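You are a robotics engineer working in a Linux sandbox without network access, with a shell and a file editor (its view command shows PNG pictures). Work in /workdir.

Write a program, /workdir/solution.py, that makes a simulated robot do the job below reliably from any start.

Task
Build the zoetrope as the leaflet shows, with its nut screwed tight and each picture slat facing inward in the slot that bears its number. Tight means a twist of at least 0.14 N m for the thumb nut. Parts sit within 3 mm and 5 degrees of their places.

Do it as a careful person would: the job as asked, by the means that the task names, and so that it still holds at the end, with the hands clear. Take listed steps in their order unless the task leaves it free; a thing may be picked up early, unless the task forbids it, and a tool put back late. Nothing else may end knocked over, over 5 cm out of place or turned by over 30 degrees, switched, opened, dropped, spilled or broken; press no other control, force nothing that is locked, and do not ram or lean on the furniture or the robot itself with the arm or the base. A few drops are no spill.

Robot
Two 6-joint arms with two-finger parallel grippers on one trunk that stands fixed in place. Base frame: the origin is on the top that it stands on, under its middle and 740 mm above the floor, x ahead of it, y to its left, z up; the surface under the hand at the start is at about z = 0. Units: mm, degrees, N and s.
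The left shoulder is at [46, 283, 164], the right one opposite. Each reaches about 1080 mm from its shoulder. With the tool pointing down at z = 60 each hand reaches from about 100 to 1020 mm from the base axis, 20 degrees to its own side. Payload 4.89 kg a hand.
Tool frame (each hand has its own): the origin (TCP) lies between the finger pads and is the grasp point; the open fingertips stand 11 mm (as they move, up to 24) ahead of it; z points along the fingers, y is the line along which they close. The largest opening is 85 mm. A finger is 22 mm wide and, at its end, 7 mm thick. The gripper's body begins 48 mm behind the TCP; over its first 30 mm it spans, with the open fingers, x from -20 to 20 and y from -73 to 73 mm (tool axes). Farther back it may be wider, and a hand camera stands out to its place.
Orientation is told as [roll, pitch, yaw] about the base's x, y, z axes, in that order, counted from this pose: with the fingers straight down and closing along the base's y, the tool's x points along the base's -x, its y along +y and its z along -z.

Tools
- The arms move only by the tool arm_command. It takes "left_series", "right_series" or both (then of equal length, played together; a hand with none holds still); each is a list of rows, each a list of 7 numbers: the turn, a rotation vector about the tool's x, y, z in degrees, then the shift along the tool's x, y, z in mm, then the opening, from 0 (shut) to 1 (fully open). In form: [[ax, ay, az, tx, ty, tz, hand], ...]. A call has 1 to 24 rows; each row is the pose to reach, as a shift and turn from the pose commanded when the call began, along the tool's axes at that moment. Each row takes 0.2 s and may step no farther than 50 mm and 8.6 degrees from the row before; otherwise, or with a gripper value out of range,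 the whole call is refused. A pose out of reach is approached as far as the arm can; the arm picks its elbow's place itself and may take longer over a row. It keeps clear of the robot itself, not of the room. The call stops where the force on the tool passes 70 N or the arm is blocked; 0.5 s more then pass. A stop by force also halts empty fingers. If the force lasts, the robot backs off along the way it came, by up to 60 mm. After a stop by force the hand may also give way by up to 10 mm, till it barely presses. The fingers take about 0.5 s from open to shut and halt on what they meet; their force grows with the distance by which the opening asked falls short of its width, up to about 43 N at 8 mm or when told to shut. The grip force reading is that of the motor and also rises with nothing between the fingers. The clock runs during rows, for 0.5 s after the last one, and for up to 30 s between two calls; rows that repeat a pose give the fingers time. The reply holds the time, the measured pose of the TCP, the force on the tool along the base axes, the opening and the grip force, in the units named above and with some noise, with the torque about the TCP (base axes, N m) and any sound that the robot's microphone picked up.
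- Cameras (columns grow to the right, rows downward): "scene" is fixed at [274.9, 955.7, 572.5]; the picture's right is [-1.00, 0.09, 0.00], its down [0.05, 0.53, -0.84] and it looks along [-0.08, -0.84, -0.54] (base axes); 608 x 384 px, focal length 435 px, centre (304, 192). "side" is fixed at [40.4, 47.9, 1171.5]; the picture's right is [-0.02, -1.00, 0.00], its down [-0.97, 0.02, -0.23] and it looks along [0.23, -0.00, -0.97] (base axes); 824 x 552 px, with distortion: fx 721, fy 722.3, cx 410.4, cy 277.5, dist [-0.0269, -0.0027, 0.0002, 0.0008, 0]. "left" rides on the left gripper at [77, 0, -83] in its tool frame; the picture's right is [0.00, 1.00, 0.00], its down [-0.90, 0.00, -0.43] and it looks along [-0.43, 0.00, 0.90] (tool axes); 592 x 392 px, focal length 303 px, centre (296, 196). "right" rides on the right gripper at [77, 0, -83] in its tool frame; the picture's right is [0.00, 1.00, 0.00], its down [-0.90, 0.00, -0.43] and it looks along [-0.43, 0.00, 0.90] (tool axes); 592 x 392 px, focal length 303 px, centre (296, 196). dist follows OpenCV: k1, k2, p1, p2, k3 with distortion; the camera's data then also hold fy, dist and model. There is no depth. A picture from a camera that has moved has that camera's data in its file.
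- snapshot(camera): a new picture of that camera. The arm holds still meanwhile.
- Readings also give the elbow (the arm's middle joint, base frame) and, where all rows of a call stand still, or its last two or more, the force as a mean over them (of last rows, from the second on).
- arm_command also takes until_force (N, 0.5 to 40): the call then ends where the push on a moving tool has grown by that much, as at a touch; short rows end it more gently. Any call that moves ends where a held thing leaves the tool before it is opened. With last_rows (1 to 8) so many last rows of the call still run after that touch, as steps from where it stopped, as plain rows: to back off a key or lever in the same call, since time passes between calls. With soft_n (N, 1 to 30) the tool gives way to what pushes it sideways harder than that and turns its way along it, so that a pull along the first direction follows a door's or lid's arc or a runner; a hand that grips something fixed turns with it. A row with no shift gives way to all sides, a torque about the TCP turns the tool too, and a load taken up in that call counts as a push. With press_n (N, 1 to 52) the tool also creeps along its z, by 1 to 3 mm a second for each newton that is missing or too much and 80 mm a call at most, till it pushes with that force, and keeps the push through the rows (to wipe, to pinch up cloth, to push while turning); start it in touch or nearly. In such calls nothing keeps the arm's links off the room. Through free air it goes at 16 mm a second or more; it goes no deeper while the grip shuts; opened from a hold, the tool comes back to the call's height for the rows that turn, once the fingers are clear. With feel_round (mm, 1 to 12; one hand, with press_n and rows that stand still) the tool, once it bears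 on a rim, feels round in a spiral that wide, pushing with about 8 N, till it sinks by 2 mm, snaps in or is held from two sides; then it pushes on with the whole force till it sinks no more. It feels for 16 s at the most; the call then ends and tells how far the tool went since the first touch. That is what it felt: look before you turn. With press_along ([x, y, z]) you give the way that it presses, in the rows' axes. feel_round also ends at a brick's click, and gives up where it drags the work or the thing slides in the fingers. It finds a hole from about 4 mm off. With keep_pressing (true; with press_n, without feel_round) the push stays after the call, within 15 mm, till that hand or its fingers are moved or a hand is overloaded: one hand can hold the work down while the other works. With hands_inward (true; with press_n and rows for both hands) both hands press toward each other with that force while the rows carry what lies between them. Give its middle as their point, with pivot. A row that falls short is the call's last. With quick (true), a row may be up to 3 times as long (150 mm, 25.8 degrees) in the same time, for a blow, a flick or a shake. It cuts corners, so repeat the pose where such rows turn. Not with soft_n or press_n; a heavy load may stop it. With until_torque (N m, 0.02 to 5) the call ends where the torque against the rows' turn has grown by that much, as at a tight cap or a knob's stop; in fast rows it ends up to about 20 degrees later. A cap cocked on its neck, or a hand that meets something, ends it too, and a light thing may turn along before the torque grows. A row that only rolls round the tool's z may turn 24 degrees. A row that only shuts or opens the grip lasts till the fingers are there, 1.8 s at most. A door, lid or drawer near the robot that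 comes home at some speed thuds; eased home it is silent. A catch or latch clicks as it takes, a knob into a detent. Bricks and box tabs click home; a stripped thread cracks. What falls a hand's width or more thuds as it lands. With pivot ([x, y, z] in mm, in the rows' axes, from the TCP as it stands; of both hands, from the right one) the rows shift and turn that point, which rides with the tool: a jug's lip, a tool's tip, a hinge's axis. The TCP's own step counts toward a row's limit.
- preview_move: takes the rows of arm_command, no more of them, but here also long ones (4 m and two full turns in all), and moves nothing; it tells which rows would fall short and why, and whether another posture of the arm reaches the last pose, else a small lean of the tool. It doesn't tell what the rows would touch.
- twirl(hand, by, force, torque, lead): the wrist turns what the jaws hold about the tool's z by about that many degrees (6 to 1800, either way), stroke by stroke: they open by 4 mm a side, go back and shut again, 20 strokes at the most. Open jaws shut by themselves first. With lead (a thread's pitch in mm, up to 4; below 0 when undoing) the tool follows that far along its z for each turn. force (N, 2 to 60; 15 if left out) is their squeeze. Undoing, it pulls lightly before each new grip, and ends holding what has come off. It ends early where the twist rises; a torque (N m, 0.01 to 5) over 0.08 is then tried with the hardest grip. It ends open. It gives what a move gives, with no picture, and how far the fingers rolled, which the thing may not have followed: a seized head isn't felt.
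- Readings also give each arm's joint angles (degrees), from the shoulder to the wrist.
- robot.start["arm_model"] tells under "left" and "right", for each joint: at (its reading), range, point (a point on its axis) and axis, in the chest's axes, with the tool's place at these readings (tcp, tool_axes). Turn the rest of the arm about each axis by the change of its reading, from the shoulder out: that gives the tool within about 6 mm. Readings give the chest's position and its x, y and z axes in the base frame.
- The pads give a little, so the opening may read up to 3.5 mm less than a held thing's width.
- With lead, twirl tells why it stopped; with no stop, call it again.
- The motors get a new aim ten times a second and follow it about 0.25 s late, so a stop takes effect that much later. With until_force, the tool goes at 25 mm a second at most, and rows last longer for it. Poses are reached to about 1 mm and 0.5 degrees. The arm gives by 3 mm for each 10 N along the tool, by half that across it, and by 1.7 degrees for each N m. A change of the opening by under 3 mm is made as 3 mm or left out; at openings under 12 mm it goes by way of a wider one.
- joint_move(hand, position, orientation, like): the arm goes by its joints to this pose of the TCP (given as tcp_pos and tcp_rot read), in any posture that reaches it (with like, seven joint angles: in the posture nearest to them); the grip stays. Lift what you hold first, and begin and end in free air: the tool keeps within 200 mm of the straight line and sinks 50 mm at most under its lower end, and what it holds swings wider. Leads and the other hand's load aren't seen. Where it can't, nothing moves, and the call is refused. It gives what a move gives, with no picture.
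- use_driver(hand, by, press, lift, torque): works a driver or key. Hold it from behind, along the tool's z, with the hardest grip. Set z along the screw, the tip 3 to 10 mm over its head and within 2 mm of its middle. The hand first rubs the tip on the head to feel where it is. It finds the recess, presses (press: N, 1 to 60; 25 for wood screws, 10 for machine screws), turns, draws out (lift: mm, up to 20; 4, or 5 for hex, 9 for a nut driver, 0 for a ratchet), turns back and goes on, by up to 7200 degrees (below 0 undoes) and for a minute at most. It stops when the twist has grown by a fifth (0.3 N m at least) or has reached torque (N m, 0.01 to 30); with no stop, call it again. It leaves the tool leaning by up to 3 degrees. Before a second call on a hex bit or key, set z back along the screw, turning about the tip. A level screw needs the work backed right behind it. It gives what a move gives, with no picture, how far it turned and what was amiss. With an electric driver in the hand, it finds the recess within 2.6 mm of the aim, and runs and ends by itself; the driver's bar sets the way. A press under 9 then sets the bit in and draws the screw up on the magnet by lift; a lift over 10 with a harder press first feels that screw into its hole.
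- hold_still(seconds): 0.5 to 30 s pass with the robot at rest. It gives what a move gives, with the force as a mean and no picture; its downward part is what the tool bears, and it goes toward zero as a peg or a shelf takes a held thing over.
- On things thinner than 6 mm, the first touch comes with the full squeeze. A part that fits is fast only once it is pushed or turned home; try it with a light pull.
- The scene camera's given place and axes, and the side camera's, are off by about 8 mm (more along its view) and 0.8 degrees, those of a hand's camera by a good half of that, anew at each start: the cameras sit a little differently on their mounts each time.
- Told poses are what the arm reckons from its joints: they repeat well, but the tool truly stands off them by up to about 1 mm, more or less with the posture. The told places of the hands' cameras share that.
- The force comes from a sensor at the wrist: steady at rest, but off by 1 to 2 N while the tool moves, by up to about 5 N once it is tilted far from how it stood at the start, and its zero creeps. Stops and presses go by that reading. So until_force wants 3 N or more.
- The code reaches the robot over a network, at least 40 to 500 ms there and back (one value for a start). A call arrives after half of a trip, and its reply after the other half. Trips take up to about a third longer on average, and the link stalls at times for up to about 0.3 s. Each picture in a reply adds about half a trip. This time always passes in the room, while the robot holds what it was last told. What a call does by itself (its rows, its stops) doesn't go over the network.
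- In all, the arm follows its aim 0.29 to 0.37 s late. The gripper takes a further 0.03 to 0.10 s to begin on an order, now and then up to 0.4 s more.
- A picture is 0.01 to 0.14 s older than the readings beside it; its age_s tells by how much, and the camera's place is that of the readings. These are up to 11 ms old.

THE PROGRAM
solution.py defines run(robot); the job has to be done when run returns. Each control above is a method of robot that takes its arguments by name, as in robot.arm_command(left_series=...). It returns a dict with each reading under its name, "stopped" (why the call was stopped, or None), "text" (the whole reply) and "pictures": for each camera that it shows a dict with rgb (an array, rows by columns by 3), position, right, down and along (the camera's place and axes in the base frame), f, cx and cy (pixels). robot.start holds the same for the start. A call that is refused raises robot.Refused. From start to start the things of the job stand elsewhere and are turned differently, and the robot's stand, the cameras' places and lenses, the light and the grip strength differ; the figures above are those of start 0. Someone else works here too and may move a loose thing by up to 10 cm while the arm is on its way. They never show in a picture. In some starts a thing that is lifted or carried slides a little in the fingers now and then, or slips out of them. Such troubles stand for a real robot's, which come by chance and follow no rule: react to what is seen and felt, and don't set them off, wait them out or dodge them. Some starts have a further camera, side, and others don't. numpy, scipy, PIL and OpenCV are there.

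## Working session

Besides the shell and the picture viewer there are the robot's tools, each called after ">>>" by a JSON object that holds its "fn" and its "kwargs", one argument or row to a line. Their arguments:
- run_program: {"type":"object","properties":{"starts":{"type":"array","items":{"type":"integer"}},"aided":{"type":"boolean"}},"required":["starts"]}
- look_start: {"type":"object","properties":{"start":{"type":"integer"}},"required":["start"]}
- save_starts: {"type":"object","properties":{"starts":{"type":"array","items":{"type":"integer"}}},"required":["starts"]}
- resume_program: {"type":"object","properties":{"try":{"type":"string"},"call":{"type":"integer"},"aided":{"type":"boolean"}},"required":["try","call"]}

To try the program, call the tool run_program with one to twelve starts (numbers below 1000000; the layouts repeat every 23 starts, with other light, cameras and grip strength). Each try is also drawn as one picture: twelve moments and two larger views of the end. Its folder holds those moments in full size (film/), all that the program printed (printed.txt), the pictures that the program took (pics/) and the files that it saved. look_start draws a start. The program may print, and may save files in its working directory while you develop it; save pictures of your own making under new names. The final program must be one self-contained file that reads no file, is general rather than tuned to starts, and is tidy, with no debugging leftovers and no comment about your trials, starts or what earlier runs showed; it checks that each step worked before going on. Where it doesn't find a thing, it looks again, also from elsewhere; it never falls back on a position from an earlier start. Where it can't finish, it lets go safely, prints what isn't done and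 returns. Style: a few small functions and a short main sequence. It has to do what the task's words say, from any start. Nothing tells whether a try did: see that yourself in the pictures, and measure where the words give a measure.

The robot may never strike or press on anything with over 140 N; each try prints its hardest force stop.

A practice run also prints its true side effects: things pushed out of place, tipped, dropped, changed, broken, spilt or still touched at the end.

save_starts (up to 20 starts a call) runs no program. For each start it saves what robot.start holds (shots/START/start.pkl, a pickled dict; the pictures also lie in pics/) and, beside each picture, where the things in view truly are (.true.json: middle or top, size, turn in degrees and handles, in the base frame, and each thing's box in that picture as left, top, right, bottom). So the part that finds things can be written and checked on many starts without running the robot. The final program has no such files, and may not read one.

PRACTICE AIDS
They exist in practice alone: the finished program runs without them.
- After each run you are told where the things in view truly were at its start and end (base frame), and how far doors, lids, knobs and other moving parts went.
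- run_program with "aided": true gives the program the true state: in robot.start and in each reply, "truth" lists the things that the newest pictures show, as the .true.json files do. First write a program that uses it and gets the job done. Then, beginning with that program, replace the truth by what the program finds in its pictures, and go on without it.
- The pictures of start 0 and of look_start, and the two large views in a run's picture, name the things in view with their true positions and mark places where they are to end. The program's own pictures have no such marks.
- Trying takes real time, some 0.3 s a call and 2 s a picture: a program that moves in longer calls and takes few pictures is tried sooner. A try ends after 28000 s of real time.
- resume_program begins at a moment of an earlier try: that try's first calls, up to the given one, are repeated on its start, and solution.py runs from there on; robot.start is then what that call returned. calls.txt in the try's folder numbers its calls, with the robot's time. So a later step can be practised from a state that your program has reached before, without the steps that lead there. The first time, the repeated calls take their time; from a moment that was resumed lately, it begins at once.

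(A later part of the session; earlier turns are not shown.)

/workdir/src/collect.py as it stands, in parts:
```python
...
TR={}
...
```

>>> {"fn": "run_program", "kwargs": {
  "starts": [1,2,3,4],
  "aided": true
}}

```text
start 1: the program ran to its end; ended at 88 s after 57 calls; force stops 0; side effects: none; picture: runs/010_start1/film.png
truly, at the start (base frame, mm): zoetrope foot middle [293.0, 63.0, 50.0], turned -102.0 degrees; steel collar middle [106.0, 98.0, 7.0], turned -120.0 degrees; slotted drum middle [257.0, 464.0, 13.0], turned -120.0 degrees; picture slat middle [265.0, -96.0, 53.0], turned -90.0 degrees; picture slat middle [170.0, 216.0, 53.0], turned -90.0 degrees; picture slat middle [360.0, 216.0, 53.0], turned -90.0 degrees; picture slat middle [170.0, -96.0, 53.0], turned -90.0 degrees; picture slat middle [265.0, 216.0, 53.0], turned -90.0 degrees; picture slat middle [360.0, -96.0, 53.0], turned -90.0 degrees; picture slat middle [170.0, 280.0, 53.0], turned -90.0 degrees; picture slat middle [265.0, -160.0, 53.0], turned -90.0 degrees; picture slat middle [360.0, -160.0, 53.0], turned -90.0 degrees; picture slat middle [265.0, 280.0, 53.0], turned -90.0 degrees; picture slat middle [170.0, -160.0, 53.0], turned -90.0 degrees; picture slat middle [360.0, 280.0, 53.0], turned -90.0 degrees; red hoop middle [266.0, -344.0, 10.0], turned -92.0 degrees
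truly, at the end (base frame, mm): zoetrope foot middle [293.0, 63.0, 50.0], turned -102.0 degrees; steel collar middle [106.0, 98.0, 7.0], turned -120.0 degrees; slotted drum middle [257.0, 464.0, 13.0], turned -120.0 degrees; picture slat middle [265.0, -96.0, 53.0], turned -90.0 degrees; picture slat middle [170.0, 216.0, 53.0], turned -90.0 degrees; picture slat middle [360.0, 216.0, 53.0], turned -90.0 degrees; picture slat middle [170.0, -96.0, 53.0], turned -90.0 degrees; picture slat middle [265.0, 216.0, 53.0], turned -90.0 degrees; picture slat middle [360.0, -96.0, 53.0], turned -90.0 degrees; picture slat middle [170.0, 280.0, 53.0], turned -90.0 degrees; picture slat middle [265.0, -160.0, 53.0], turned -90.0 degrees; picture slat middle [360.0, -160.0, 53.0], turned -90.0 degrees; picture slat middle [265.0, 280.0, 53.0], turned -90.0 degrees; picture slat middle [170.0, -160.0, 53.0], turned -90.0 degrees; picture slat middle [360.0, 280.0, 53.0], turned -90.0 degrees; red hoop middle [266.0, -344.0, 10.0], turned -92.0 degrees
0.] [ 1.2 -0.3 -1.3  0.1  0.2 -0.2] [9.2, -33.7, 0.0, 139.5, 105.7, 89.7, 9.4]
left 36.8 [235. 216. 150. -90.   0.   0.] [-0.9 -0.3  0.  -0.5  0.2  0.1] [19.8, -34.2, 0.0, 142.6, 108.4, 90.2, -70.7]
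left 38.4 [330. 280. 150. -90.   0.   0.] [0.3 1.  0.4 0.1 0.  0. ] [1.1, -26.3, 0.0, 139.2, 112.9, 90.0, -88.9]
left 40.8 [400. 380. 280. -70.  35.   0.] [-0.4 -0.2  0.1  0.1 -0.2  0. ] [5.2, -10.8, 0.0, 111.7, 84.3, 121.1, -60.0]
left 42.3 [287. 394. 190. -70.  35.   0.] [-0.7  0.1 -0.4  0.2  0.1  0. ] [4.6, -24.9, 0.0, 134.8, 93.6, 121.5, -60.6]
left 46.8 [520. 385. 380.   0.   0.   0.] [ 0.3 -1.2  0.8  0.   0.1  0.1] [-12.3, -6.5, 0.0, 91.1, 84.6, 90.1, -12.4]
right 49.4 [233.   63.  300.    0.   25.5   0. ] [ 0.  -0.5 -1.1 -0.4 -0.2 -0.3] [46.3, 7.4, 0.0, 87.9, 77.2, 72.1, 43.7]
right 52.7 [293.  63. 150. -70.   0.   0.] [ 1.   1.2 -0.6  0.   0.3  0. ] [49.7, 10.5, 0.0, 108.6, 119.2, 89.7, 119.6]
right 56.5 [293.  63. 150.  40.   0.   0.] [0.  0.6 0.3 0.1 0.  0.3] [49.7, 10.4, 0.0, 108.6, 118.9, 89.7, 9.6]
right 60.5 [293.  63. 150. 150.   0.   0.] [ 0.2 -0.3  0.  -0.1  0.3  0.2] [49.9, 10.4, 0.0, 108.6, 118.9, 90.3, -100.1]
right 63.0 [146.2  20.  300.   95.    0.    0. ] [-0.5 -1.   0.2 -0.1 -0.3 -0.1] [61.5, -8.7, 0.0, 104.9, 96.5, 89.9, -33.4]
right 66.8 [225.2 -74.1 300.  -15.    0.    0. ] [ 0.6  0.6  0.1  0.3 -0.2 -0.1] [44.1, -18.0, 0.0, 111.8, 93.8, 90.2, 58.8]
right 68.2 [ 200. -103.  300.    0.    0.    0.] [-0.3 -0.2  0.2 -0.3  0.2  0. ] [43.4, -23.9, 0.0, 115.3, 91.3, 89.9, 43.6]
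right 69.5 [ 180. -103.  170.    0.    0.    0.] [ 0.6 -0.4  0.3  0.2  0.1 -0.2] [45.9, -20.7, 0.0, 133.0, 112.1, 90.1, 45.8]
right 71.1 [ 275. -128.  170.    0.    0.    0.] [0.3 0.3 0.  0.1 0.2 0. ] [31.9, -16.5, 0.0, 130.4, 113.9, 89.9, 31.8]
right 74.3 [235. -96. 150.  90.   0.   0.] [-0.3 -0.2 -0.2  0.1 -0.1 -0.1] [40.4, -14.1, 0.0, 132.2, 118.2, 90.0, -49.8]
right 76.0 [ 330. -160.  150.   90.    0.    0.] [-0.4  0.   0.7  0.  -0.2  0.1] [22.8, -13.1, 0.0, 131.3, 118.2, 89.7, -67.2]
right 79.2 [ 286. -344.  200.    0.    0.    0.] [-1.   1.   0.3  0.1 -0.4  0. ] [-15.6, -44.3, 0.0, 138.2, 94.3, 89.9, -15.6]
right 84.5 [111.  98. 200. 180.   0.   0.] [ 1.7  0.2 -1.3 -0.1  0.   0.2] [69.3, 5.5, 0.0, 106.4, 111.7, 90.1, -110.6]
right 85.9 [111.  98. 100. 180.   0.   0.] [ 0.9  0.  -0.6 -0.3 -0.1  0.1] [69.4, 12.5, 0.0, 114.8, 127.1, 89.9, -110.4]
right 87.5 [111.  98. 200. 180.   0.   0.] [-0.7 -0.3  0.8  0.2  0.  -0.3] [69.5, 5.0, 0.0, 106.7, 111.9, 89.9, -110.7]

start 2: the program ran to its end; ended at 95 s after 57 calls; force stops 0; side effects: none; picture: runs/010_start2/film.png
truly, at the start (base frame, mm): zoetrope foot middle [358.0, 108.0, 50.0], turned -90.0 degrees; steel collar middle [205.0, 120.0, 7.0], turned -103.0 degrees; slotted drum middle [275.0, 488.0, 13.0], turned -104.0 degrees; picture slat middle [315.0, -46.0, 53.0], turned -90.0 degrees; picture slat middle [220.0, 266.0, 53.0], turned -90.0 degrees; picture slat middle [410.0, 266.0, 53.0], turned -90.0 degrees; picture slat middle [220.0, -46.0, 53.0], turned -90.0 degrees; picture slat middle [315.0, 266.0, 53.0], turned -90.0 degrees; picture slat middle [410.0, -46.0, 53.0], turned -90.0 degrees; picture slat middle [220.0, 330.0, 53.0], turned -90.0 degrees; picture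 slat middle [315.0, -110.0, 53.0], turned -90.0 degrees; picture slat middle [410.0, -110.0, 53.0], turned -90.0 degrees; picture slat middle [315.0, 330.0, 53.0], turned -90.0 degrees; picture slat middle [220.0, -110.0, 53.0], turned -90.0 degrees; picture slat middle [410.0, 330.0, 53.0], turned -90.0 degrees; red hoop middle [231.0, -279.0, 10.0], turned -88.0 degrees
truly, at the end (base frame, mm): zoetrope foot middle [358.0, 108.0, 50.0], turned -90.0 degrees; steel collar middle [205.0, 120.0, 7.0], turned -103.0 degrees; slotted drum middle [275.0, 488.0, 13.0], turned -104.0 degrees; picture slat middle [315.0, -46.0, 53.0], turned -90.0 degrees; picture slat middle [220.0, 266.0, 53.0], turned -90.0 degrees; picture slat middle [410.0, 266.0, 53.0], turned -90.0 degrees; picture slat middle [220.0, -46.0, 53.0], turned -90.0 degrees; picture slat middle [315.0, 266.0, 53.0], turned -90.0 degrees; picture slat middle [410.0, -46.0, 53.0], turned -90.0 degrees; picture slat middle [220.0, 330.0, 53.0], turned -90.0 degrees; picture slat middle [315.0, -110.0, 53.0], turned -90.0 degrees; picture slat middle [410.0, -110.0, 53.0], turned -90.0 degrees; picture slat middle [315.0, 330.0, 53.0], turned -90.0 degrees; picture slat middle [220.0, -110.0, 53.0], turned -90.0 degrees; picture slat middle [410.0, 330.0, 53.0], turned -90.0 degrees; red hoop middle [231.0, -279.0, 10.0], turned -88.0 degrees
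98. 170.   0.   0.   0.] [0.6 0.5 0.  0.  0.  0.1] [-2.6, -30.2, 0.0, 137.9, 107.7, 90.1, -2.6]
left 39.9 [285. 266. 150. -90.   0.   0.] [ 0.2 -0.4  0.3  0.  -0.1  0.1] [4.9, -33.4, 0.0, 142.2, 109.0, 89.9, -85.1]
left 41.7 [380. 330. 150. -90.   0.   0.] [-0.5  0.5 -0.6  0.1 -0.2 -0.1] [-8.3, -20.6, 0.0, 136.3, 115.6, 89.8, -98.2]
left 44.5 [400. 380. 280. -70.  35.   0.] [ 0.4 -0.8  0.5 -0.4  0.1  0. ] [5.5, -10.7, 0.0, 111.7, 84.4, 121.4, -60.2]
left 46.0 [305. 418. 190. -70.  35.   0.] [-0.4 -0.8 -0.4  0.1  0.2  0. ] [0.0, -23.5, 0.0, 134.9, 97.8, 122.8, -65.9]
left 50.5 [520. 385. 380.   0.   0.   0.] [ 0.   1.9  1.1  0.2  0.2 -0.4] [-12.9, -6.5, 0.0, 91.1, 84.3, 89.6, -12.8]
right 53.4 [298.  108.  300.    0.   25.5   0. ] [-1.4 -1.6  0.3  0.  -0.3 -0.1] [44.8, 17.3, 0.0, 75.5, 74.2, 72.6, 42.0]
right 57.0 [358. 108. 150. -70.   0.   0.] [0.5 1.1 0.3 0.2 0.1 0.1] [47.8, 19.3, 0.0, 96.9, 116.3, 89.9, 117.6]
right 61.1 [358. 108. 150.  40.   0.   0.] [-0.3  0.6 -0.1 -0.2  0.1  0.2] [47.8, 19.2, 0.0, 96.9, 116.1, 89.8, 8.0]
right 65.1 [358. 108. 150. 150.   0.   0.] [-0.4  0.1 -0.3  0.2 -0.1  0. ] [47.8, 19.2, 0.0, 97.1, 116.2, 89.9, -102.4]
right 67.7 [211.2  65.  300.   95.    0.    0. ] [-0.3 -0.3  0.6  0.   0.1  0. ] [57.4, 0.1, 0.0, 96.7, 96.7, 90.1, -37.6]
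right 71.8 [290.2 -29.1 300.  -15.    0.    0. ] [ 0.   0.  -0.3 -0.1  0.1  0.3] [42.2, -7.8, 0.0, 104.2, 96.6, 89.7, 57.3]
right 73.4 [250. -53. 300.   0.   0.   0.] [ 0.   0.   0.   0.  -0.1 -0.1] [43.8, -13.5, 0.0, 108.6, 95.1, 90.1, 43.8]
right 74.9 [230. -53. 170.   0.   0.   0.] [ 0.2 -0.7 -0.1  0.   0.1 -0.3] [45.8, -9.6, 0.0, 125.4, 115.6, 90.1, 45.9]
right 76.8 [325. -78. 170.   0.   0.   0.] [ 0.5  0.2  0.1  0.   0.1 -0.1] [34.2, -5.1, 0.0, 121.6, 116.3, 90.0, 34.2]
right 80.2 [285. -46. 150.  90.   0.   0.] [-0.8  0.5  0.5  0.2 -0.1 -0.1] [41.2, -3.3, 0.0, 123.4, 120.2, 90.0, -49.0]
right 82.0 [ 380. -110.  150.   90.    0.    0.] [ 0.1 -0.7 -0.9  0.1 -0.2  0.1] [26.3, -2.0, 0.0, 122.3, 120.3, 89.8, -63.8]
right 85.5 [ 251. -279.  200.    0.    0.    0.] [-1.2  0.9  0.1 -0.4 -0.4 -0.1] [2.5, -44.3, 0.0, 138.2, 94.3, 90.1, 3.0]
right 91.1 [210. 120. 200. 180.   0.   0.] [-0.8  0.1 -0.1  0.3 -0.3  0.2] [60.7, 10.7, 0.0, 100.1, 110.5, 89.9, -119.6]
right 92.6 [210. 120. 100. 180.   0.   0.] [ 0.2 -0.1  0.9 -0.3 -0.3 -0.3] [60.5, 17.0, 0.0, 108.6, 125.7, 89.6, -119.2]
right 94.5 [210. 120. 200. 180.   0.   0.] [-1.1  0.2 -0.3  0.2  0.3  0. ] [60.8, 10.6, 0.0, 100.4, 111.0, 90.2, -119.4]

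start 3: the program ran to its end; ended at 111 s after 57 calls; force stops 0; side effects: none; picture: runs/010_start3/film.png
truly, at the start (base frame, mm): zoetrope foot middle [322.0, 113.0, 50.0], turned -85.0 degrees; steel collar middle [191.0, 178.0, 7.0], turned -70.0 degrees; slotted drum middle [275.0, 469.0, 13.0], turned -88.0 degrees; picture slat middle [315.0, -46.0, 53.0], turned -90.0 degrees; picture slat middle [220.0, 266.0, 53.0], turned -90.0 degrees; picture slat middle [410.0, 266.0, 53.0], turned -90.0 degrees; picture slat middle [220.0, -46.0, 53.0], turned -90.0 degrees; picture slat middle [315.0, 266.0, 53.0], turned -90.0 degrees; picture slat middle [410.0, -46.0, 53.0], turned -90.0 degrees; picture slat middle [220.0, 330.0, 53.0], turned -90.0 degrees; picture slat middle [315.0, -110.0, 53.0], turned -90.0 degrees; picture slat middle [410.0, -110.0, 53.0], turned -90.0 degrees; picture slat middle [315.0, 330.0, 53.0], turned -90.0 degrees; picture slat middle [220.0, -110.0, 53.0], turned -90.0 degrees; picture slat middle [410.0, 330.0, 53.0], turned -90.0 degrees; red hoop middle [203.0, -257.0, 10.0], turned -89.0 degrees
truly, at the end (base frame, mm): zoetrope foot middle [322.0, 113.0, 50.0], turned -85.0 degrees; steel collar middle [191.0, 178.0, 7.0], turned -70.0 degrees; slotted drum middle [275.0, 469.0, 13.0], turned -88.0 degrees; picture slat middle [315.0, -46.0, 53.0], turned -90.0 degrees; picture slat middle [220.0, 266.0, 53.0], turned -90.0 degrees; picture slat middle [410.0, 266.0, 53.0], turned -90.0 degrees; picture slat middle [220.0, -46.0, 53.0], turned -90.0 degrees; picture slat middle [315.0, 266.0, 53.0], turned -90.0 degrees; picture slat middle [410.0, -46.0, 53.0], turned -90.0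 degrees; picture slat middle [220.0, 330.0, 53.0], turned -90.0 degrees; picture slat middle [315.0, -110.0, 53.0], turned -90.0 degrees; picture slat middle [410.0, -110.0, 53.0], turned -90.0 degrees; picture slat middle [315.0, 330.0, 53.0], turned -90.0 degrees; picture slat middle [220.0, -110.0, 53.0], turned -90.0 degrees; picture slat middle [410.0, 330.0, 53.0], turned -90.0 degrees; red hoop middle [203.0, -257.0, 10.0], turned -89.0 degrees
  0.   0.] [ 0.  -0.6 -0.1 -0.2  0.  -0.1] [-2.6, -30.3, 0.0, 138.0, 107.7, 89.9, -2.8]
left 46.2 [285. 266. 150. -90.   0.   0.] [ 0.3 -0.2  0.   0.  -0.1  0.2] [4.9, -33.4, 0.0, 142.3, 109.1, 90.0, -85.0]
left 48.6 [380. 330. 150. -90.   0.   0.] [ 0.4  0.2  0.   0.   0.1 -0.2] [-8.0, -20.3, 0.0, 136.1, 115.5, 90.1, -98.0]
left 51.9 [400. 380. 280. -70.  35.   0.] [-0.8 -0.2  0.3 -0.2  0.   0.2] [5.4, -11.0, 0.0, 112.0, 84.6, 121.4, -60.2]
left 53.6 [305. 399. 190. -70.  35.   0.] [ 0.2 -0.8  0.   0.3  0.1  0.2] [3.5, -22.1, 0.0, 133.5, 95.7, 121.8, -61.7]
left 58.7 [520. 385. 380.   0.   0.   0.] [ 0.3  1.3 -1.1  0.   0.2 -0.3] [-12.8, -6.5, 0.0, 91.3, 84.6, 89.8, -12.8]
right 61.8 [262.  113.  300.    0.   25.5   0. ] [-1.5 -0.4 -0.5  0.1 -0.1 -0.4] [47.8, 15.5, 0.0, 78.0, 75.5, 71.8, 44.7]
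right 66.0 [322. 113. 150. -70.   0.   0.] [ 0.3  1.1 -0.5 -0.1  0.2  0. ] [50.8, 17.7, 0.0, 99.2, 117.0, 89.8, 120.8]
right 70.7 [322. 113. 150.  40.   0.   0.] [ 0.3  0.  -0.5 -0.2  0.1  0. ] [50.7, 17.7, 0.0, 99.1, 116.7, 89.9, 11.0]
right 75.4 [322. 113. 150. 150.   0.   0.] [ 0.  -0.1  0.3  0.1 -0.2  0. ] [50.7, 17.6, 0.0, 99.2, 116.8, 89.8, -99.4]
right 78.6 [175.2  70.  300.   95.    0.    0. ] [-0.7 -0.6  0.2  0.2 -0.2 -0.2] [61.4, -0.8, 0.0, 97.7, 97.2, 90.1, -33.8]
right 83.2 [254.2 -24.1 300.  -15.    0.    0. ] [-0.7 -0.2 -0.5 -0.2  0.   0. ] [46.2, -9.5, 0.0, 105.6, 96.1, 90.0, 61.4]
right 85.5 [250. -53. 300.   0.   0.   0.] [ 0.7 -0.1  0.4  0.   0.1 -0.1] [43.7, -13.4, 0.0, 108.5, 94.9, 90.0, 43.7]
right 87.2 [230. -53. 170.   0.   0.   0.] [-0.3 -0.4 -0.1  0.  -0.2 -0.2] [46.0, -9.6, 0.0, 125.5, 115.8, 90.3, 45.9]
right 89.6 [325. -78. 170.   0.   0.   0.] [ 0.   0.1 -0.3  0.1  0.2  0. ] [34.1, -5.2, 0.0, 121.8, 116.4, 89.8, 34.0]
right 93.7 [285. -46. 150.  90.   0.   0.] [ 0.5  0.6  0.1  0.   0.  -0.2] [41.2, -3.2, 0.0, 123.3, 120.3, 90.1, -48.8]
right 96.1 [ 380. -110.  150.   90.    0.    0.] [-0.4 -0.1 -0.5  0.  -0.3  0.1] [26.4, -2.0, 0.0, 122.2, 120.3, 89.7, -63.6]
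right 100.2 [ 223. -257.  200.    0.    0.    0.] [ 0.1  0.2  0.3 -0.1 -0.3  0.1] [9.5, -45.9, 0.0, 138.5, 93.0, 89.9, 9.6]
right 106.4 [196. 178. 200. 180.   0.   0.] [-0.7 -0.2 -1.4  0.2 -0.3  0.5] [64.6, 17.7, 0.0, 91.2, 108.4, 89.9, -115.6]
right 108.2 [196. 178. 100. 180.   0.   0.] [ 0.2  0.9  0.3  0.1 -0.2 -0.1] [64.5, 23.5, 0.0, 99.2, 122.7, 89.8, -115.6]
right 110.6 [196. 178. 200. 180.   0.   0.] [ 0.1 -0.2  0.1 -0.4  0.3 -0.1] [64.7, 17.4, 0.0, 91.7, 109.3, 90.2, -114.9]

start 4: the program ran to its end; ended at 92 s after 57 calls; force stops 0; side effects: none; picture: runs/010_start4/film.png
truly, at the start (base frame, mm): zoetrope foot middle [342.0, 132.0, 50.0], turned -81.0 degrees; steel collar middle [164.0, 91.0, 7.0], turned -91.0 degrees; slotted drum middle [258.0, 490.0, 13.0], turned -96.0 degrees; picture slat middle [315.0, -46.0, 53.0], turned -90.0 degrees; picture slat middle [220.0, 266.0, 53.0], turned -90.0 degrees; picture slat middle [410.0, 266.0, 53.0], turned -90.0 degrees; picture slat middle [220.0, -46.0, 53.0], turned -90.0 degrees; picture slat middle [315.0, 266.0, 53.0], turned -90.0 degrees; picture slat middle [410.0, -46.0, 53.0], turned -90.0 degrees; picture slat middle [220.0, 330.0, 53.0], turned -90.0 degrees; picture slat middle [315.0, -110.0, 53.0], turned -90.0 degrees; picture slat middle [410.0, -110.0, 53.0], turned -90.0 degrees; picture slat middle [315.0, 330.0, 53.0], turned -90.0 degrees; picture slat middle [220.0, -110.0, 53.0], turned -90.0 degrees; picture slat middle [410.0, 330.0, 53.0], turned -90.0 degrees; red hoop middle [353.0, -303.0, 10.0], turned -102.0 degrees
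truly, at the end (base frame, mm): zoetrope foot middle [342.0, 132.0, 50.0], turned -81.0 degrees; steel collar middle [164.0, 91.0, 7.0], turned -91.0 degrees; slotted drum middle [258.0, 490.0, 13.0], turned -96.0 degrees; picture slat middle [315.0, -46.0, 53.0], turned -90.0 degrees; picture slat middle [220.0, 266.0, 53.0], turned -90.0 degrees; picture slat middle [410.0, 266.0, 53.0], turned -90.0 degrees; picture slat middle [220.0, -46.0, 53.0], turned -90.0 degrees; picture slat middle [315.0, 266.0, 53.0], turned -90.0 degrees; picture slat middle [410.0, -46.0, 53.0], turned -90.0 degrees; picture slat middle [220.0, 330.0, 53.0], turned -90.0 degrees; picture slat middle [315.0, -110.0, 53.0], turned -90.0 degrees; picture slat middle [410.0, -110.0, 53.0], turned -90.0 degrees; picture slat middle [315.0, 330.0, 53.0], turned -90.0 degrees; picture slat middle [220.0, -110.0, 53.0], turned -90.0 degrees; picture slat middle [410.0, 330.0, 53.0], turned -90.0 degrees; red hoop middle [353.0, -303.0, 10.0], turned -102.0 degrees
  0.   0.] [ 0.   0.8 -0.4  0.2  0.2  0. ] [-2.8, -30.2, 0.0, 137.9, 107.5, 90.0, -2.6]
left 38.8 [285. 266. 150. -90.   0.   0.] [-0.4 -0.5  0.2  0.1  0.1  0.5] [5.2, -33.6, 0.0, 142.4, 109.3, 90.1, -84.7]
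left 40.6 [380. 330. 150. -90.   0.   0.] [ 0.3  0.4  0.3  0.1 -0.2 -0.2] [-8.3, -20.5, 0.0, 136.1, 115.5, 89.8, -98.2]
left 43.1 [400. 380. 280. -70.  35.   0.] [ 0.  -0.7  0.3 -0.1  0.   0.6] [5.5, -11.0, 0.0, 112.0, 84.8, 121.5, -60.2]
left 44.7 [288. 420. 190. -70.  35.   0.] [-1.8 -0.7 -0.3  0.1  0.1  0. ] [-0.6, -27.1, 0.0, 136.7, 96.4, 122.8, -66.6]
left 49.2 [520. 385. 380.   0.   0.   0.] [ 2.   1.5 -0.9  0.4  0.5 -0.1] [-12.7, -6.0, 0.0, 90.9, 84.3, 90.0, -12.3]
right 52.2 [282.  132.  300.    0.   25.5   0. ] [ 0.6  0.4  0.2 -0.1 -0.1 -0.1] [47.4, 19.4, 0.0, 72.9, 74.4, 71.6, 44.5]
right 55.7 [342. 132. 150. -70.   0.   0.] [-0.1  0.2 -0.8 -0.3  0.1  0. ] [50.4, 20.9, 0.0, 94.7, 115.7, 89.9, 120.7]
right 59.7 [342. 132. 150.  40.   0.   0.] [-0.3  0.   0.6  0.1  0.2  0.3] [50.4, 20.9, 0.0, 94.6, 115.3, 89.7, 10.3]
right 63.6 [342. 132. 150. 150.   0.   0.] [ 0.2  0.3  0.1  0.3  0.1 -0.1] [50.5, 20.9, 0.0, 94.6, 115.6, 90.1, -99.8]
right 66.2 [195.2  89.  300.   95.    0.    0. ] [-0.4 -0.1 -0.1 -0.1  0.1 -0.2] [60.5, 2.7, 0.0, 94.1, 96.8, 90.2, -34.3]
right 70.2 [274.2  -5.1 300.  -15.    0.    0. ] [ 0.2  0.1 -0.2 -0.3  0.2  0.2] [45.9, -5.7, 0.0, 102.4, 96.7, 89.7, 61.2]
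right 71.8 [250. -53. 300.   0.   0.   0.] [-0.7  0.1 -0.1  0.4 -0.1  0. ] [43.8, -13.6, 0.0, 108.8, 95.3, 90.1, 43.5]
right 73.2 [230. -53. 170.   0.   0.   0.] [ 0.6 -0.3  0.1 -0.2  0.  -0.3] [45.8, -9.5, 0.0, 125.3, 115.6, 90.2, 46.0]
right 75.1 [325. -78. 170.   0.   0.   0.] [ 0.4 -0.4 -0.2 -0.2  0.2 -0.1] [34.1, -5.2, 0.0, 121.7, 116.3, 90.0, 34.3]
right 78.5 [285. -46. 150.  90.   0.   0.] [-0.2 -0.4  0.4  0.2 -0.1 -0.2] [41.1, -3.4, 0.0, 123.5, 120.2, 90.0, -49.1]
right 80.2 [ 380. -110.  150.   90.    0.    0.] [-0.2  0.2 -0.5  0.1 -0.3  0. ] [26.5, -2.0, 0.0, 122.2, 120.4, 89.8, -63.6]
right 83.5 [ 373. -303.  200.    0.    0.    0.] [-0.1  0.5  1.4 -0.2 -0.1  0. ] [-3.1, -23.6, 0.0, 129.9, 106.4, 90.0, -2.8]
right 89.2 [169.  91. 200. 180.   0.   0.] [-1.  -0.6 -2.1 -0.1  0.1  0.5] [63.3, 5.8, 0.0, 106.1, 111.5, 90.3, -116.6]
right 90.6 [169.  91. 100. 180.   0.   0.] [-0.4  1.   0.3  0.3 -0.1  0. ] [63.1, 12.6, 0.0, 114.4, 127.0, 89.9, -117.2]
right 92.3 [169.  91. 200. 180.   0.   0.] [ 0.4 -0.9  0.  -0.2  0.  -0.3] [62.9, 5.3, 0.0, 106.6, 112.1, 89.8, -116.9]
```

```bash
cd /workdir && sed -i "s/^        print(s.side,o\['t'\].*/        if np.abs(s.pose()-here).max()>3: print(s.side,np.round(here),np.round(s.pose()-here,1))/" src/collect.py && cp src/collect.py solution.py
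```

```text
(no output)
```

>>> {"fn": "run_program", "kwargs": {
  "starts": [0,5,6,7,8,9,10,11],
  "aided": true
}}

```text
start 0: the program ran to its end; ended at 101 s after 57 calls; force stops 0; side effects: none; picture: runs/011_start0/film.png
truly, at the start (base frame, mm): zoetrope foot middle [294.0, 30.0, 50.0], turned -105.0 degrees; steel collar middle [145.0, 112.0, 7.0], turned -75.0 degrees; slotted drum middle [313.0, 429.0, 13.0], turned -96.0 degrees; picture slat middle [265.0, -96.0, 53.0], turned -90.0 degrees; picture slat middle [170.0, 216.0, 53.0], turned -90.0 degrees; picture slat middle [360.0, 216.0, 53.0], turned -90.0 degrees; picture slat middle [170.0, -96.0, 53.0], turned -90.0 degrees; picture slat middle [265.0, 216.0, 53.0], turned -90.0 degrees; picture slat middle [360.0, -96.0, 53.0], turned -90.0 degrees; picture slat middle [170.0, 280.0, 53.0], turned -90.0 degrees; picture slat middle [265.0, -160.0, 53.0], turned -90.0 degrees; picture slat middle [360.0, -160.0, 53.0], turned -90.0 degrees; picture slat middle [265.0, 280.0, 53.0], turned -90.0 degrees; picture slat middle [170.0, -160.0, 53.0], turned -90.0 degrees; picture slat middle [360.0, 280.0, 53.0], turned -90.0 degrees; red hoop middle [286.0, -341.0, 10.0], turned -62.0 degrees
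truly, at the end (base frame, mm): zoetrope foot middle [294.0, 30.0, 50.0], turned -105.0 degrees; steel collar middle [145.0, 112.0, 7.0], turned -75.0 degrees; slotted drum middle [313.0, 429.0, 13.0], turned -96.0 degrees; picture slat middle [265.0, -96.0, 53.0], turned -90.0 degrees; picture slat middle [170.0, 216.0, 53.0], turned -90.0 degrees; picture slat middle [360.0, 216.0, 53.0], turned -90.0 degrees; picture slat middle [170.0, -96.0, 53.0], turned -90.0 degrees; picture slat middle [265.0, 216.0, 53.0], turned -90.0 degrees; picture slat middle [360.0, -96.0, 53.0], turned -90.0 degrees; picture slat middle [170.0, 280.0, 53.0], turned -90.0 degrees; picture slat middle [265.0, -160.0, 53.0], turned -90.0 degrees; picture slat middle [360.0, -160.0, 53.0], turned -90.0 degrees; picture slat middle [265.0, 280.0, 53.0], turned -90.0 degrees; picture slat middle [170.0, -160.0, 53.0], turned -90.0 degrees; picture slat middle [360.0, 280.0, 53.0], turned -90.0 degrees; red hoop middle [286.0, -341.0, 10.0], turned -62.0 degrees

start 5: the program ran to its end; ended at 93 s after 57 calls; force stops 0; side effects: none; picture: runs/011_start5/film.png
truly, at the start (base frame, mm): zoetrope foot middle [331.0, 78.0, 50.0], turned -99.0 degrees; steel collar middle [140.0, 112.0, 7.0], turned -86.0 degrees; slotted drum middle [421.0, 515.0, 13.0], turned -94.0 degrees; picture slat middle [315.0, -46.0, 53.0], turned -90.0 degrees; picture slat middle [220.0, 266.0, 53.0], turned -90.0 degrees; picture slat middle [410.0, 266.0, 53.0], turned -90.0 degrees; picture slat middle [220.0, -46.0, 53.0], turned -90.0 degrees; picture slat middle [315.0, 266.0, 53.0], turned -90.0 degrees; picture slat middle [410.0, -46.0, 53.0], turned -90.0 degrees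; picture slat middle [220.0, 330.0, 53.0], turned -90.0 degrees; picture slat middle [315.0, -110.0, 53.0], turned -90.0 degrees; picture slat middle [410.0, -110.0, 53.0], turned -90.0 degrees; picture slat middle [315.0, 330.0, 53.0], turned -90.0 degrees; picture slat middle [220.0, -110.0, 53.0], turned -90.0 degrees; picture slat middle [410.0, 330.0, 53.0], turned -90.0 degrees; red hoop middle [237.0, -264.0, 10.0], turned -101.0 degrees
truly, at the end (base frame, mm): zoetrope foot middle [331.0, 78.0, 50.0], turned -99.0 degrees; steel collar middle [140.0, 112.0, 7.0], turned -86.0 degrees; slotted drum middle [421.0, 515.0, 13.0], turned -94.0 degrees; picture slat middle [315.0, -46.0, 53.0], turned -90.0 degrees; picture slat middle [220.0, 266.0, 53.0], turned -90.0 degrees; picture slat middle [410.0, 266.0, 53.0], turned -90.0 degrees; picture slat middle [220.0, -46.0, 53.0], turned -90.0 degrees; picture slat middle [315.0, 266.0, 53.0], turned -90.0 degrees; picture slat middle [410.0, -46.0, 53.0], turned -90.0 degrees; picture slat middle [220.0, 330.0, 53.0], turned -90.0 degrees; picture slat middle [315.0, -110.0, 53.0], turned -90.0 degrees; picture slat middle [410.0, -110.0, 53.0], turned -90.0 degrees; picture slat middle [315.0, 330.0, 53.0], turned -90.0 degrees; picture slat middle [220.0, -110.0, 53.0], turned -90.0 degrees; picture slat middle [410.0, 330.0, 53.0], turned -90.0 degrees; red hoop middle [237.0, -264.0, 10.0], turned -101.0 degrees

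start 6: the program ran to its end; ended at 89 s after 57 calls; force stops 0; side effects: none; picture: runs/011_start6/film.png
truly, at the start (base frame, mm): zoetrope foot middle [296.0, 66.0, 50.0], turned -72.0 degrees; steel collar middle [128.0, 89.0, 7.0], turned -79.0 degrees; slotted drum middle [276.0, 429.0, 13.0], turned -94.0 degrees; picture slat middle [265.0, -96.0, 53.0], turned -90.0 degrees; picture slat middle [170.0, 216.0, 53.0], turned -90.0 degrees; picture slat middle [360.0, 216.0, 53.0], turned -90.0 degrees; picture slat middle [170.0, -96.0, 53.0], turned -90.0 degrees; picture slat middle [265.0, 216.0, 53.0], turned -90.0 degrees; picture slat middle [360.0, -96.0, 53.0], turned -90.0 degrees; picture slat middle [170.0, 280.0, 53.0], turned -90.0 degrees; picture slat middle [265.0, -160.0, 53.0], turned -90.0 degrees; picture slat middle [360.0, -160.0, 53.0], turned -90.0 degrees; picture slat middle [265.0, 280.0, 53.0], turned -90.0 degrees; picture slat middle [170.0, -160.0, 53.0], turned -90.0 degrees; picture slat middle [360.0, 280.0, 53.0], turned -90.0 degrees; red hoop middle [317.0, -342.0, 10.0], turned -125.0 degrees
truly, at the end (base frame, mm): zoetrope foot middle [296.0, 66.0, 50.0], turned -72.0 degrees; steel collar middle [128.0, 89.0, 7.0], turned -79.0 degrees; slotted drum middle [276.0, 429.0, 13.0], turned -94.0 degrees; picture slat middle [265.0, -96.0, 53.0], turned -90.0 degrees; picture slat middle [170.0, 216.0, 53.0], turned -90.0 degrees; picture slat middle [360.0, 216.0, 53.0], turned -90.0 degrees; picture slat middle [170.0, -96.0, 53.0], turned -90.0 degrees; picture slat middle [265.0, 216.0, 53.0], turned -90.0 degrees; picture slat middle [360.0, -96.0, 53.0], turned -90.0 degrees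; picture slat middle [170.0, 280.0, 53.0], turned -90.0 degrees; picture slat middle [265.0, -160.0, 53.0], turned -90.0 degrees; picture slat middle [360.0, -160.0, 53.0], turned -90.0 degrees; picture slat middle [265.0, 280.0, 53.0], turned -90.0 degrees; picture slat middle [170.0, -160.0, 53.0], turned -90.0 degrees; picture slat middle [360.0, 280.0, 53.0], turned -90.0 degrees; red hoop middle [317.0, -342.0, 10.0], turned -125.0 degrees

start 7: the program ran to its end; ended at 110 s after 57 calls; force stops 0; side effects: none; picture: runs/011_start7/film.png
truly, at the start (base frame, mm): zoetrope foot middle [337.0, 130.0, 50.0], turned -104.0 degrees; steel collar middle [165.0, 145.0, 7.0], turned -56.0 degrees; slotted drum middle [260.0, 462.0, 13.0], turned -90.0 degrees; picture slat middle [315.0, -46.0, 53.0], turned -90.0 degrees; picture slat middle [220.0, 266.0, 53.0], turned -90.0 degrees; picture slat middle [410.0, 266.0, 53.0], turned -90.0 degrees; picture slat middle [220.0, -46.0, 53.0], turned -90.0 degrees; picture slat middle [315.0, 266.0, 53.0], turned -90.0 degrees; picture slat middle [410.0, -46.0, 53.0], turned -90.0 degrees; picture slat middle [220.0, 330.0, 53.0], turned -90.0 degrees; picture slat middle [315.0, -110.0, 53.0], turned -90.0 degrees; picture slat middle [410.0, -110.0, 53.0], turned -90.0 degrees; picture slat middle [315.0, 330.0, 53.0], turned -90.0 degrees; picture slat middle [220.0, -110.0, 53.0], turned -90.0 degrees; picture slat middle [410.0, 330.0, 53.0], turned -90.0 degrees; red hoop middle [373.0, -289.0, 10.0], turned -125.0 degrees
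truly, at the end (base frame, mm): zoetrope foot middle [337.0, 130.0, 50.0], turned -104.0 degrees; steel collar middle [165.0, 145.0, 7.0], turned -56.0 degrees; slotted drum middle [260.0, 462.0, 13.0], turned -90.0 degrees; picture slat middle [315.0, -46.0, 53.0], turned -90.0 degrees; picture slat middle [220.0, 266.0, 53.0], turned -90.0 degrees; picture slat middle [410.0, 266.0, 53.0], turned -90.0 degrees; picture slat middle [220.0, -46.0, 53.0], turned -90.0 degrees; picture slat middle [315.0, 266.0, 53.0], turned -90.0 degrees; picture slat middle [410.0, -46.0, 53.0], turned -90.0 degrees; picture slat middle [220.0, 330.0, 53.0], turned -90.0 degrees; picture slat middle [315.0, -110.0, 53.0], turned -90.0 degrees; picture slat middle [410.0, -110.0, 53.0], turned -90.0 degrees; picture slat middle [315.0, 330.0, 53.0], turned -90.0 degrees; picture slat middle [220.0, -110.0, 53.0], turned -90.0 degrees; picture slat middle [410.0, 330.0, 53.0], turned -90.0 degrees; red hoop middle [373.0, -289.0, 10.0], turned -125.0 degrees

start 8: the program ran to its end; ended at 88 s after 57 calls; force stops 0; side effects: none; picture: runs/011_start8/film.png
truly, at the start (base frame, mm): zoetrope foot middle [354.0, 140.0, 50.0], turned -103.0 degrees; steel collar middle [183.0, 82.0, 7.0], turned -92.0 degrees; slotted drum middle [275.0, 514.0, 13.0], turned -106.0 degrees; picture slat middle [315.0, -46.0, 53.0], turned -90.0 degrees; picture slat middle [220.0, 266.0, 53.0], turned -90.0 degrees; picture slat middle [410.0, 266.0, 53.0], turned -90.0 degrees; picture slat middle [220.0, -46.0, 53.0], turned -90.0 degrees; picture slat middle [315.0, 266.0, 53.0], turned -90.0 degrees; picture slat middle [410.0, -46.0, 53.0], turned -90.0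 degrees; picture slat middle [220.0, 330.0, 53.0], turned -90.0 degrees; picture slat middle [315.0, -110.0, 53.0], turned -90.0 degrees; picture slat middle [410.0, -110.0, 53.0], turned -90.0 degrees; picture slat middle [315.0, 330.0, 53.0], turned -90.0 degrees; picture slat middle [220.0, -110.0, 53.0], turned -90.0 degrees; picture slat middle [410.0, 330.0, 53.0], turned -90.0 degrees; red hoop middle [318.0, -291.0, 10.0], turned -101.0 degrees
truly, at the end (base frame, mm): zoetrope foot middle [354.0, 140.0, 50.0], turned -103.0 degrees; steel collar middle [183.0, 82.0, 7.0], turned -92.0 degrees; slotted drum middle [275.0, 514.0, 13.0], turned -106.0 degrees; picture slat middle [315.0, -46.0, 53.0], turned -90.0 degrees; picture slat middle [220.0, 266.0, 53.0], turned -90.0 degrees; picture slat middle [410.0, 266.0, 53.0], turned -90.0 degrees; picture slat middle [220.0, -46.0, 53.0], turned -90.0 degrees; picture slat middle [315.0, 266.0, 53.0], turned -90.0 degrees; picture slat middle [410.0, -46.0, 53.0], turned -90.0 degrees; picture slat middle [220.0, 330.0, 53.0], turned -90.0 degrees; picture slat middle [315.0, -110.0, 53.0], turned -90.0 degrees; picture slat middle [410.0, -110.0, 53.0], turned -90.0 degrees; picture slat middle [315.0, 330.0, 53.0], turned -90.0 degrees; picture slat middle [220.0, -110.0, 53.0], turned -90.0 degrees; picture slat middle [410.0, 330.0, 53.0], turned -90.0 degrees; red hoop middle [318.0, -291.0, 10.0], turned -101.0 degrees

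start 9: the program ran to its end; ended at 96 s after 57 calls; force stops 0; side effects: none; picture: runs/011_start9/film.png
truly, at the start (base frame, mm): zoetrope foot middle [306.0, 37.0, 50.0], turned -110.0 degrees; steel collar middle [132.0, 89.0, 7.0], turned -62.0 degrees; slotted drum middle [287.0, 459.0, 13.0], turned -110.0 degrees; picture slat middle [265.0, -96.0, 53.0], turned -90.0 degrees; picture slat middle [170.0, 216.0, 53.0], turned -90.0 degrees; picture slat middle [360.0, 216.0, 53.0], turned -90.0 degrees; picture slat middle [170.0, -96.0, 53.0], turned -90.0 degrees; picture slat middle [265.0, 216.0, 53.0], turned -90.0 degrees; picture slat middle [360.0, -96.0, 53.0], turned -90.0 degrees; picture slat middle [170.0, 280.0, 53.0], turned -90.0 degrees; picture slat middle [265.0, -160.0, 53.0], turned -90.0 degrees; picture slat middle [360.0, -160.0, 53.0], turned -90.0 degrees; picture slat middle [265.0, 280.0, 53.0], turned -90.0 degrees; picture slat middle [170.0, -160.0, 53.0], turned -90.0 degrees; picture slat middle [360.0, 280.0, 53.0], turned -90.0 degrees; red hoop middle [276.0, -360.0, 10.0], turned -113.0 degrees
truly, at the end (base frame, mm): zoetrope foot middle [239.0, 92.0, 50.0], turned -113.0 degrees; steel collar middle [132.0, 89.0, 7.0], turned -62.0 degrees; slotted drum middle [287.0, 459.0, 13.0], turned -110.0 degrees; picture slat middle [265.0, -96.0, 53.0], turned -90.0 degrees; picture slat middle [170.0, 216.0, 53.0], turned -90.0 degrees; picture slat middle [360.0, 216.0, 53.0], turned -90.0 degrees; picture slat middle [170.0, -96.0, 53.0], turned -90.0 degrees; picture slat middle [265.0, 216.0, 53.0], turned -90.0 degrees; picture slat middle [360.0, -96.0, 53.0], turned -90.0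 degrees; picture slat middle [170.0, 280.0, 53.0], turned -90.0 degrees; picture slat middle [265.0, -160.0, 53.0], turned -90.0 degrees; picture slat middle [360.0, -160.0, 53.0], turned -90.0 degrees; picture slat middle [265.0, 280.0, 53.0], turned -90.0 degrees; picture slat middle [170.0, -160.0, 53.0], turned -90.0 degrees; picture slat middle [360.0, 280.0, 53.0], turned -90.0 degrees; red hoop middle [276.0, -360.0, 10.0], turned -113.0 degrees

start 10: the program ran to its end; ended at 83 s after 57 calls; force stops 0; side effects: none; picture: runs/011_start10/film.png
truly, at the start (base frame, mm): zoetrope foot middle [338.0, 120.0, 50.0], turned -103.0 degrees; steel collar middle [185.0, 156.0, 7.0], turned -115.0 degrees; slotted drum middle [242.0, 505.0, 13.0], turned -98.0 degrees; picture slat middle [315.0, -46.0, 53.0], turned -90.0 degrees; picture slat middle [220.0, 266.0, 53.0], turned -90.0 degrees; picture slat middle [410.0, 266.0, 53.0], turned -90.0 degrees; picture slat middle [220.0, -46.0, 53.0], turned -90.0 degrees; picture slat middle [315.0, 266.0, 53.0], turned -90.0 degrees; picture slat middle [410.0, -46.0, 53.0], turned -90.0 degrees; picture slat middle [220.0, 330.0, 53.0], turned -90.0 degrees; picture slat middle [315.0, -110.0, 53.0], turned -90.0 degrees; picture slat middle [410.0, -110.0, 53.0], turned -90.0 degrees; picture slat middle [315.0, 330.0, 53.0], turned -90.0 degrees; picture slat middle [220.0, -110.0, 53.0], turned -90.0 degrees; picture slat middle [410.0, 330.0, 53.0], turned -90.0 degrees; red hoop middle [348.0, -289.0, 10.0], turned -94.0 degrees
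truly, at the end (base frame, mm): zoetrope foot middle [338.0, 120.0, 50.0], turned -103.0 degrees; steel collar middle [185.0, 156.0, 7.0], turned -115.0 degrees; slotted drum middle [242.0, 505.0, 13.0], turned -98.0 degrees; picture slat middle [315.0, -46.0, 53.0], turned -90.0 degrees; picture slat middle [220.0, 266.0, 53.0], turned -90.0 degrees; picture slat middle [410.0, 266.0, 53.0], turned -90.0 degrees; picture slat middle [220.0, -46.0, 53.0], turned -90.0 degrees; picture slat middle [315.0, 266.0, 53.0], turned -90.0 degrees; picture slat middle [410.0, -46.0, 53.0], turned -90.0 degrees; picture slat middle [220.0, 330.0, 53.0], turned -90.0 degrees; picture slat middle [315.0, -110.0, 53.0], turned -90.0 degrees; picture slat middle [410.0, -110.0, 53.0], turned -90.0 degrees; picture slat middle [315.0, 330.0, 53.0], turned -90.0 degrees; picture slat middle [220.0, -110.0, 53.0], turned -90.0 degrees; picture slat middle [410.0, 330.0, 53.0], turned -90.0 degrees; red hoop middle [348.0, -289.0, 10.0], turned -94.0 degrees

start 11: the program ran to its end; ended at 85 s after 57 calls; force stops 0; side effects: none; picture: runs/011_start11/film.png
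truly, at the start (base frame, mm): zoetrope foot middle [362.0, 127.0, 50.0], turned -114.0 degrees; steel collar middle [166.0, 101.0, 7.0], turned -119.0 degrees; slotted drum middle [363.0, 516.0, 13.0], turned -78.0 degrees; picture slat middle [315.0, -46.0, 53.0], turned -90.0 degrees; picture slat middle [220.0, 266.0, 53.0], turned -90.0 degrees; picture slat middle [410.0, 266.0, 53.0], turned -90.0 degrees; picture slat middle [220.0, -46.0, 53.0], turned -90.0 degrees; picture slat middle [315.0, 266.0, 53.0], turned -90.0 degrees; picture slat middle [410.0, -46.0, 53.0], turned -90.0 degrees; picture slat middle [220.0, 330.0, 53.0], turned -90.0 degrees; picture slat middle [315.0, -110.0, 53.0], turned -90.0 degrees; picture slat middle [410.0, -110.0, 53.0], turned -90.0 degrees; picture slat middle [315.0, 330.0, 53.0], turned -90.0 degrees; picture slat middle [220.0, -110.0, 53.0], turned -90.0 degrees; picture slat middle [410.0, 330.0, 53.0], turned -90.0 degrees; red hoop middle [234.0, -305.0, 10.0], turned -98.0 degrees
truly, at the end (base frame, mm): zoetrope foot middle [362.0, 127.0, 50.0], turned -114.0 degrees; steel collar middle [166.0, 101.0, 7.0], turned -119.0 degrees; slotted drum middle [363.0, 516.0, 13.0], turned -78.0 degrees; picture slat middle [315.0, -46.0, 53.0], turned -90.0 degrees; picture slat middle [220.0, 266.0, 53.0], turned -90.0 degrees; picture slat middle [410.0, 266.0, 53.0], turned -90.0 degrees; picture slat middle [220.0, -46.0, 53.0], turned -90.0 degrees; picture slat middle [315.0, 266.0, 53.0], turned -90.0 degrees; picture slat middle [410.0, -46.0, 53.0], turned -90.0 degrees; picture slat middle [220.0, 330.0, 53.0], turned -90.0 degrees; picture slat middle [315.0, -110.0, 53.0], turned -90.0 degrees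; picture slat middle [410.0, -110.0, 53.0], turned -90.0 degrees; picture slat middle [315.0, 330.0, 53.0], turned -90.0 degrees; picture slat middle [220.0, -110.0, 53.0], turned -90.0 degrees; picture slat middle [410.0, 330.0, 53.0], turned -90.0 degrees; red hoop middle [234.0, -305.0, 10.0], turned -98.0 degrees
```

```bash
cd /workdir; ls runs/011_start5 runs/011_start5/pics | head -60; python3 - <<'E'
import pickle,glob,cv2,numpy as np
ims=[]
for s in range(12):
    f=glob.glob(f'runs/01[01]_start{s}/log.pkl')[0];L,st,TR=pickle.load(open(f,'rb'))
    print(s,[ (k,t['centre'][:2]) for k,t in TR.items() if 'slat' not in k],len(L))
    ims+=[cv2.resize(l['pic']['rgb'][...,::-1],None,fx=.66,fy=.66,interpolation=cv2.INTER_AREA) for l in L if l['tag']=='survey']
cv2.imwrite('v/a.png',np.vstack([np.hstack(ims[i:i+4]) for i in range(0,24,4)]))
E
```

```text
runs/011_start5:
calls.txt
film
film.png
log.pkl
pics
printed.txt
solution.py

runs/011_start5/pics:
000_left.json
000_left.png
000_right.json
000_right.png
000_scene.json
000_scene.png
000_side.json
000_side.png
002_left.json
002_left.png
004_right.json
004_right.png
008_left.json
008_left.png
011_left.json
011_left.png
013_left.json
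013_left.png
016_left.json
016_left.png
018_left.json
018_left.png
021_left.json
021_left.png
025_left.json
025_left.png
027_left.json
027_left.png
030_left.json
030_left.png
032_left.json
032_left.png
036_left.json
036_left.png
040_right.json
040_right.png
042_right.json
042_right.png
045_right.json
045_right.png
047_right.json
047_right.png
050_right.json
050_right.png
052_right.json
052_right.png
056_right.json
056_right.png
058_right.json
058_right.png
0 [('zoetrope foot', [294.0, 30.0]), ('steel collar', [145.0, 112.0]), ('slotted drum', [313.0, 429.0]), ('red hoop', [286.0, -341.0])] 25
1 [('zoetrope foot', [293.0, 63.0]), ('steel collar', [106.0, 98.0]), ('slotted drum', [257.0, 464.0]), ('red hoop', [266.0, -344.0])] 25
2 [('zoetrope foot', [358.0, 108.0]), ('steel collar', [205.0, 120.0]), ('slotted drum', [275.0, 488.0]), ('red hoop', [231.0, -279.0])] 25
3 [('zoetrope foot', [322.0, 113.0]), ('steel collar', [191.0, 178.0]), ('slotted drum', [275.0, 469.0]), ('red hoop', [203.0, -257.0])] 25
4 [('zoetrope foot', [342.0, 132.0]), ('steel collar', [164.0, 91.0]), ('slotted drum', [258.0, 490.0]), ('red hoop', [353.0, -303.0])] 25
5 [('zoetrope foot', [331.0, 78.0]), ('steel collar', [140.0, 112.0]), ('slotted drum', [421.0, 515.0]), ('red hoop', [237.0, -264.0])] 25
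6 [('zoetrope foot', [296.0, 66.0]), ('steel collar', [128.0, 89.0]), ('slotted drum', [276.0, 429.0]), ('red hoop', [317.0, -342.0])] 25
7 [('zoetrope foot', [337.0, 130.0]), ('steel collar', [165.0, 145.0]), ('slotted drum', [260.0, 462.0]), ('red hoop', [373.0, -289.0])] 25
8 [('zoetrope foot', [354.0, 140.0]), ('steel collar', [183.0, 82.0]), ('slotted drum', [275.0, 514.0]), ('red hoop', [318.0, -291.0])] 25
9 [('zoetrope foot', [239.0, 92.0]), ('steel collar', [132.0, 89.0]), ('slotted drum', [287.0, 459.0]), ('red hoop', [276.0, -360.0])] 25
10 [('zoetrope foot', [338.0, 120.0]), ('steel collar', [185.0, 156.0]), ('slotted drum', [242.0, 505.0]), ('red hoop', [348.0, -289.0])] 25
11 [('zoetrope foot', [362.0, 127.0]), ('steel collar', [166.0, 101.0]), ('slotted drum', [363.0, 516.0]), ('red hoop', [234.0, -305.0])] 25
```

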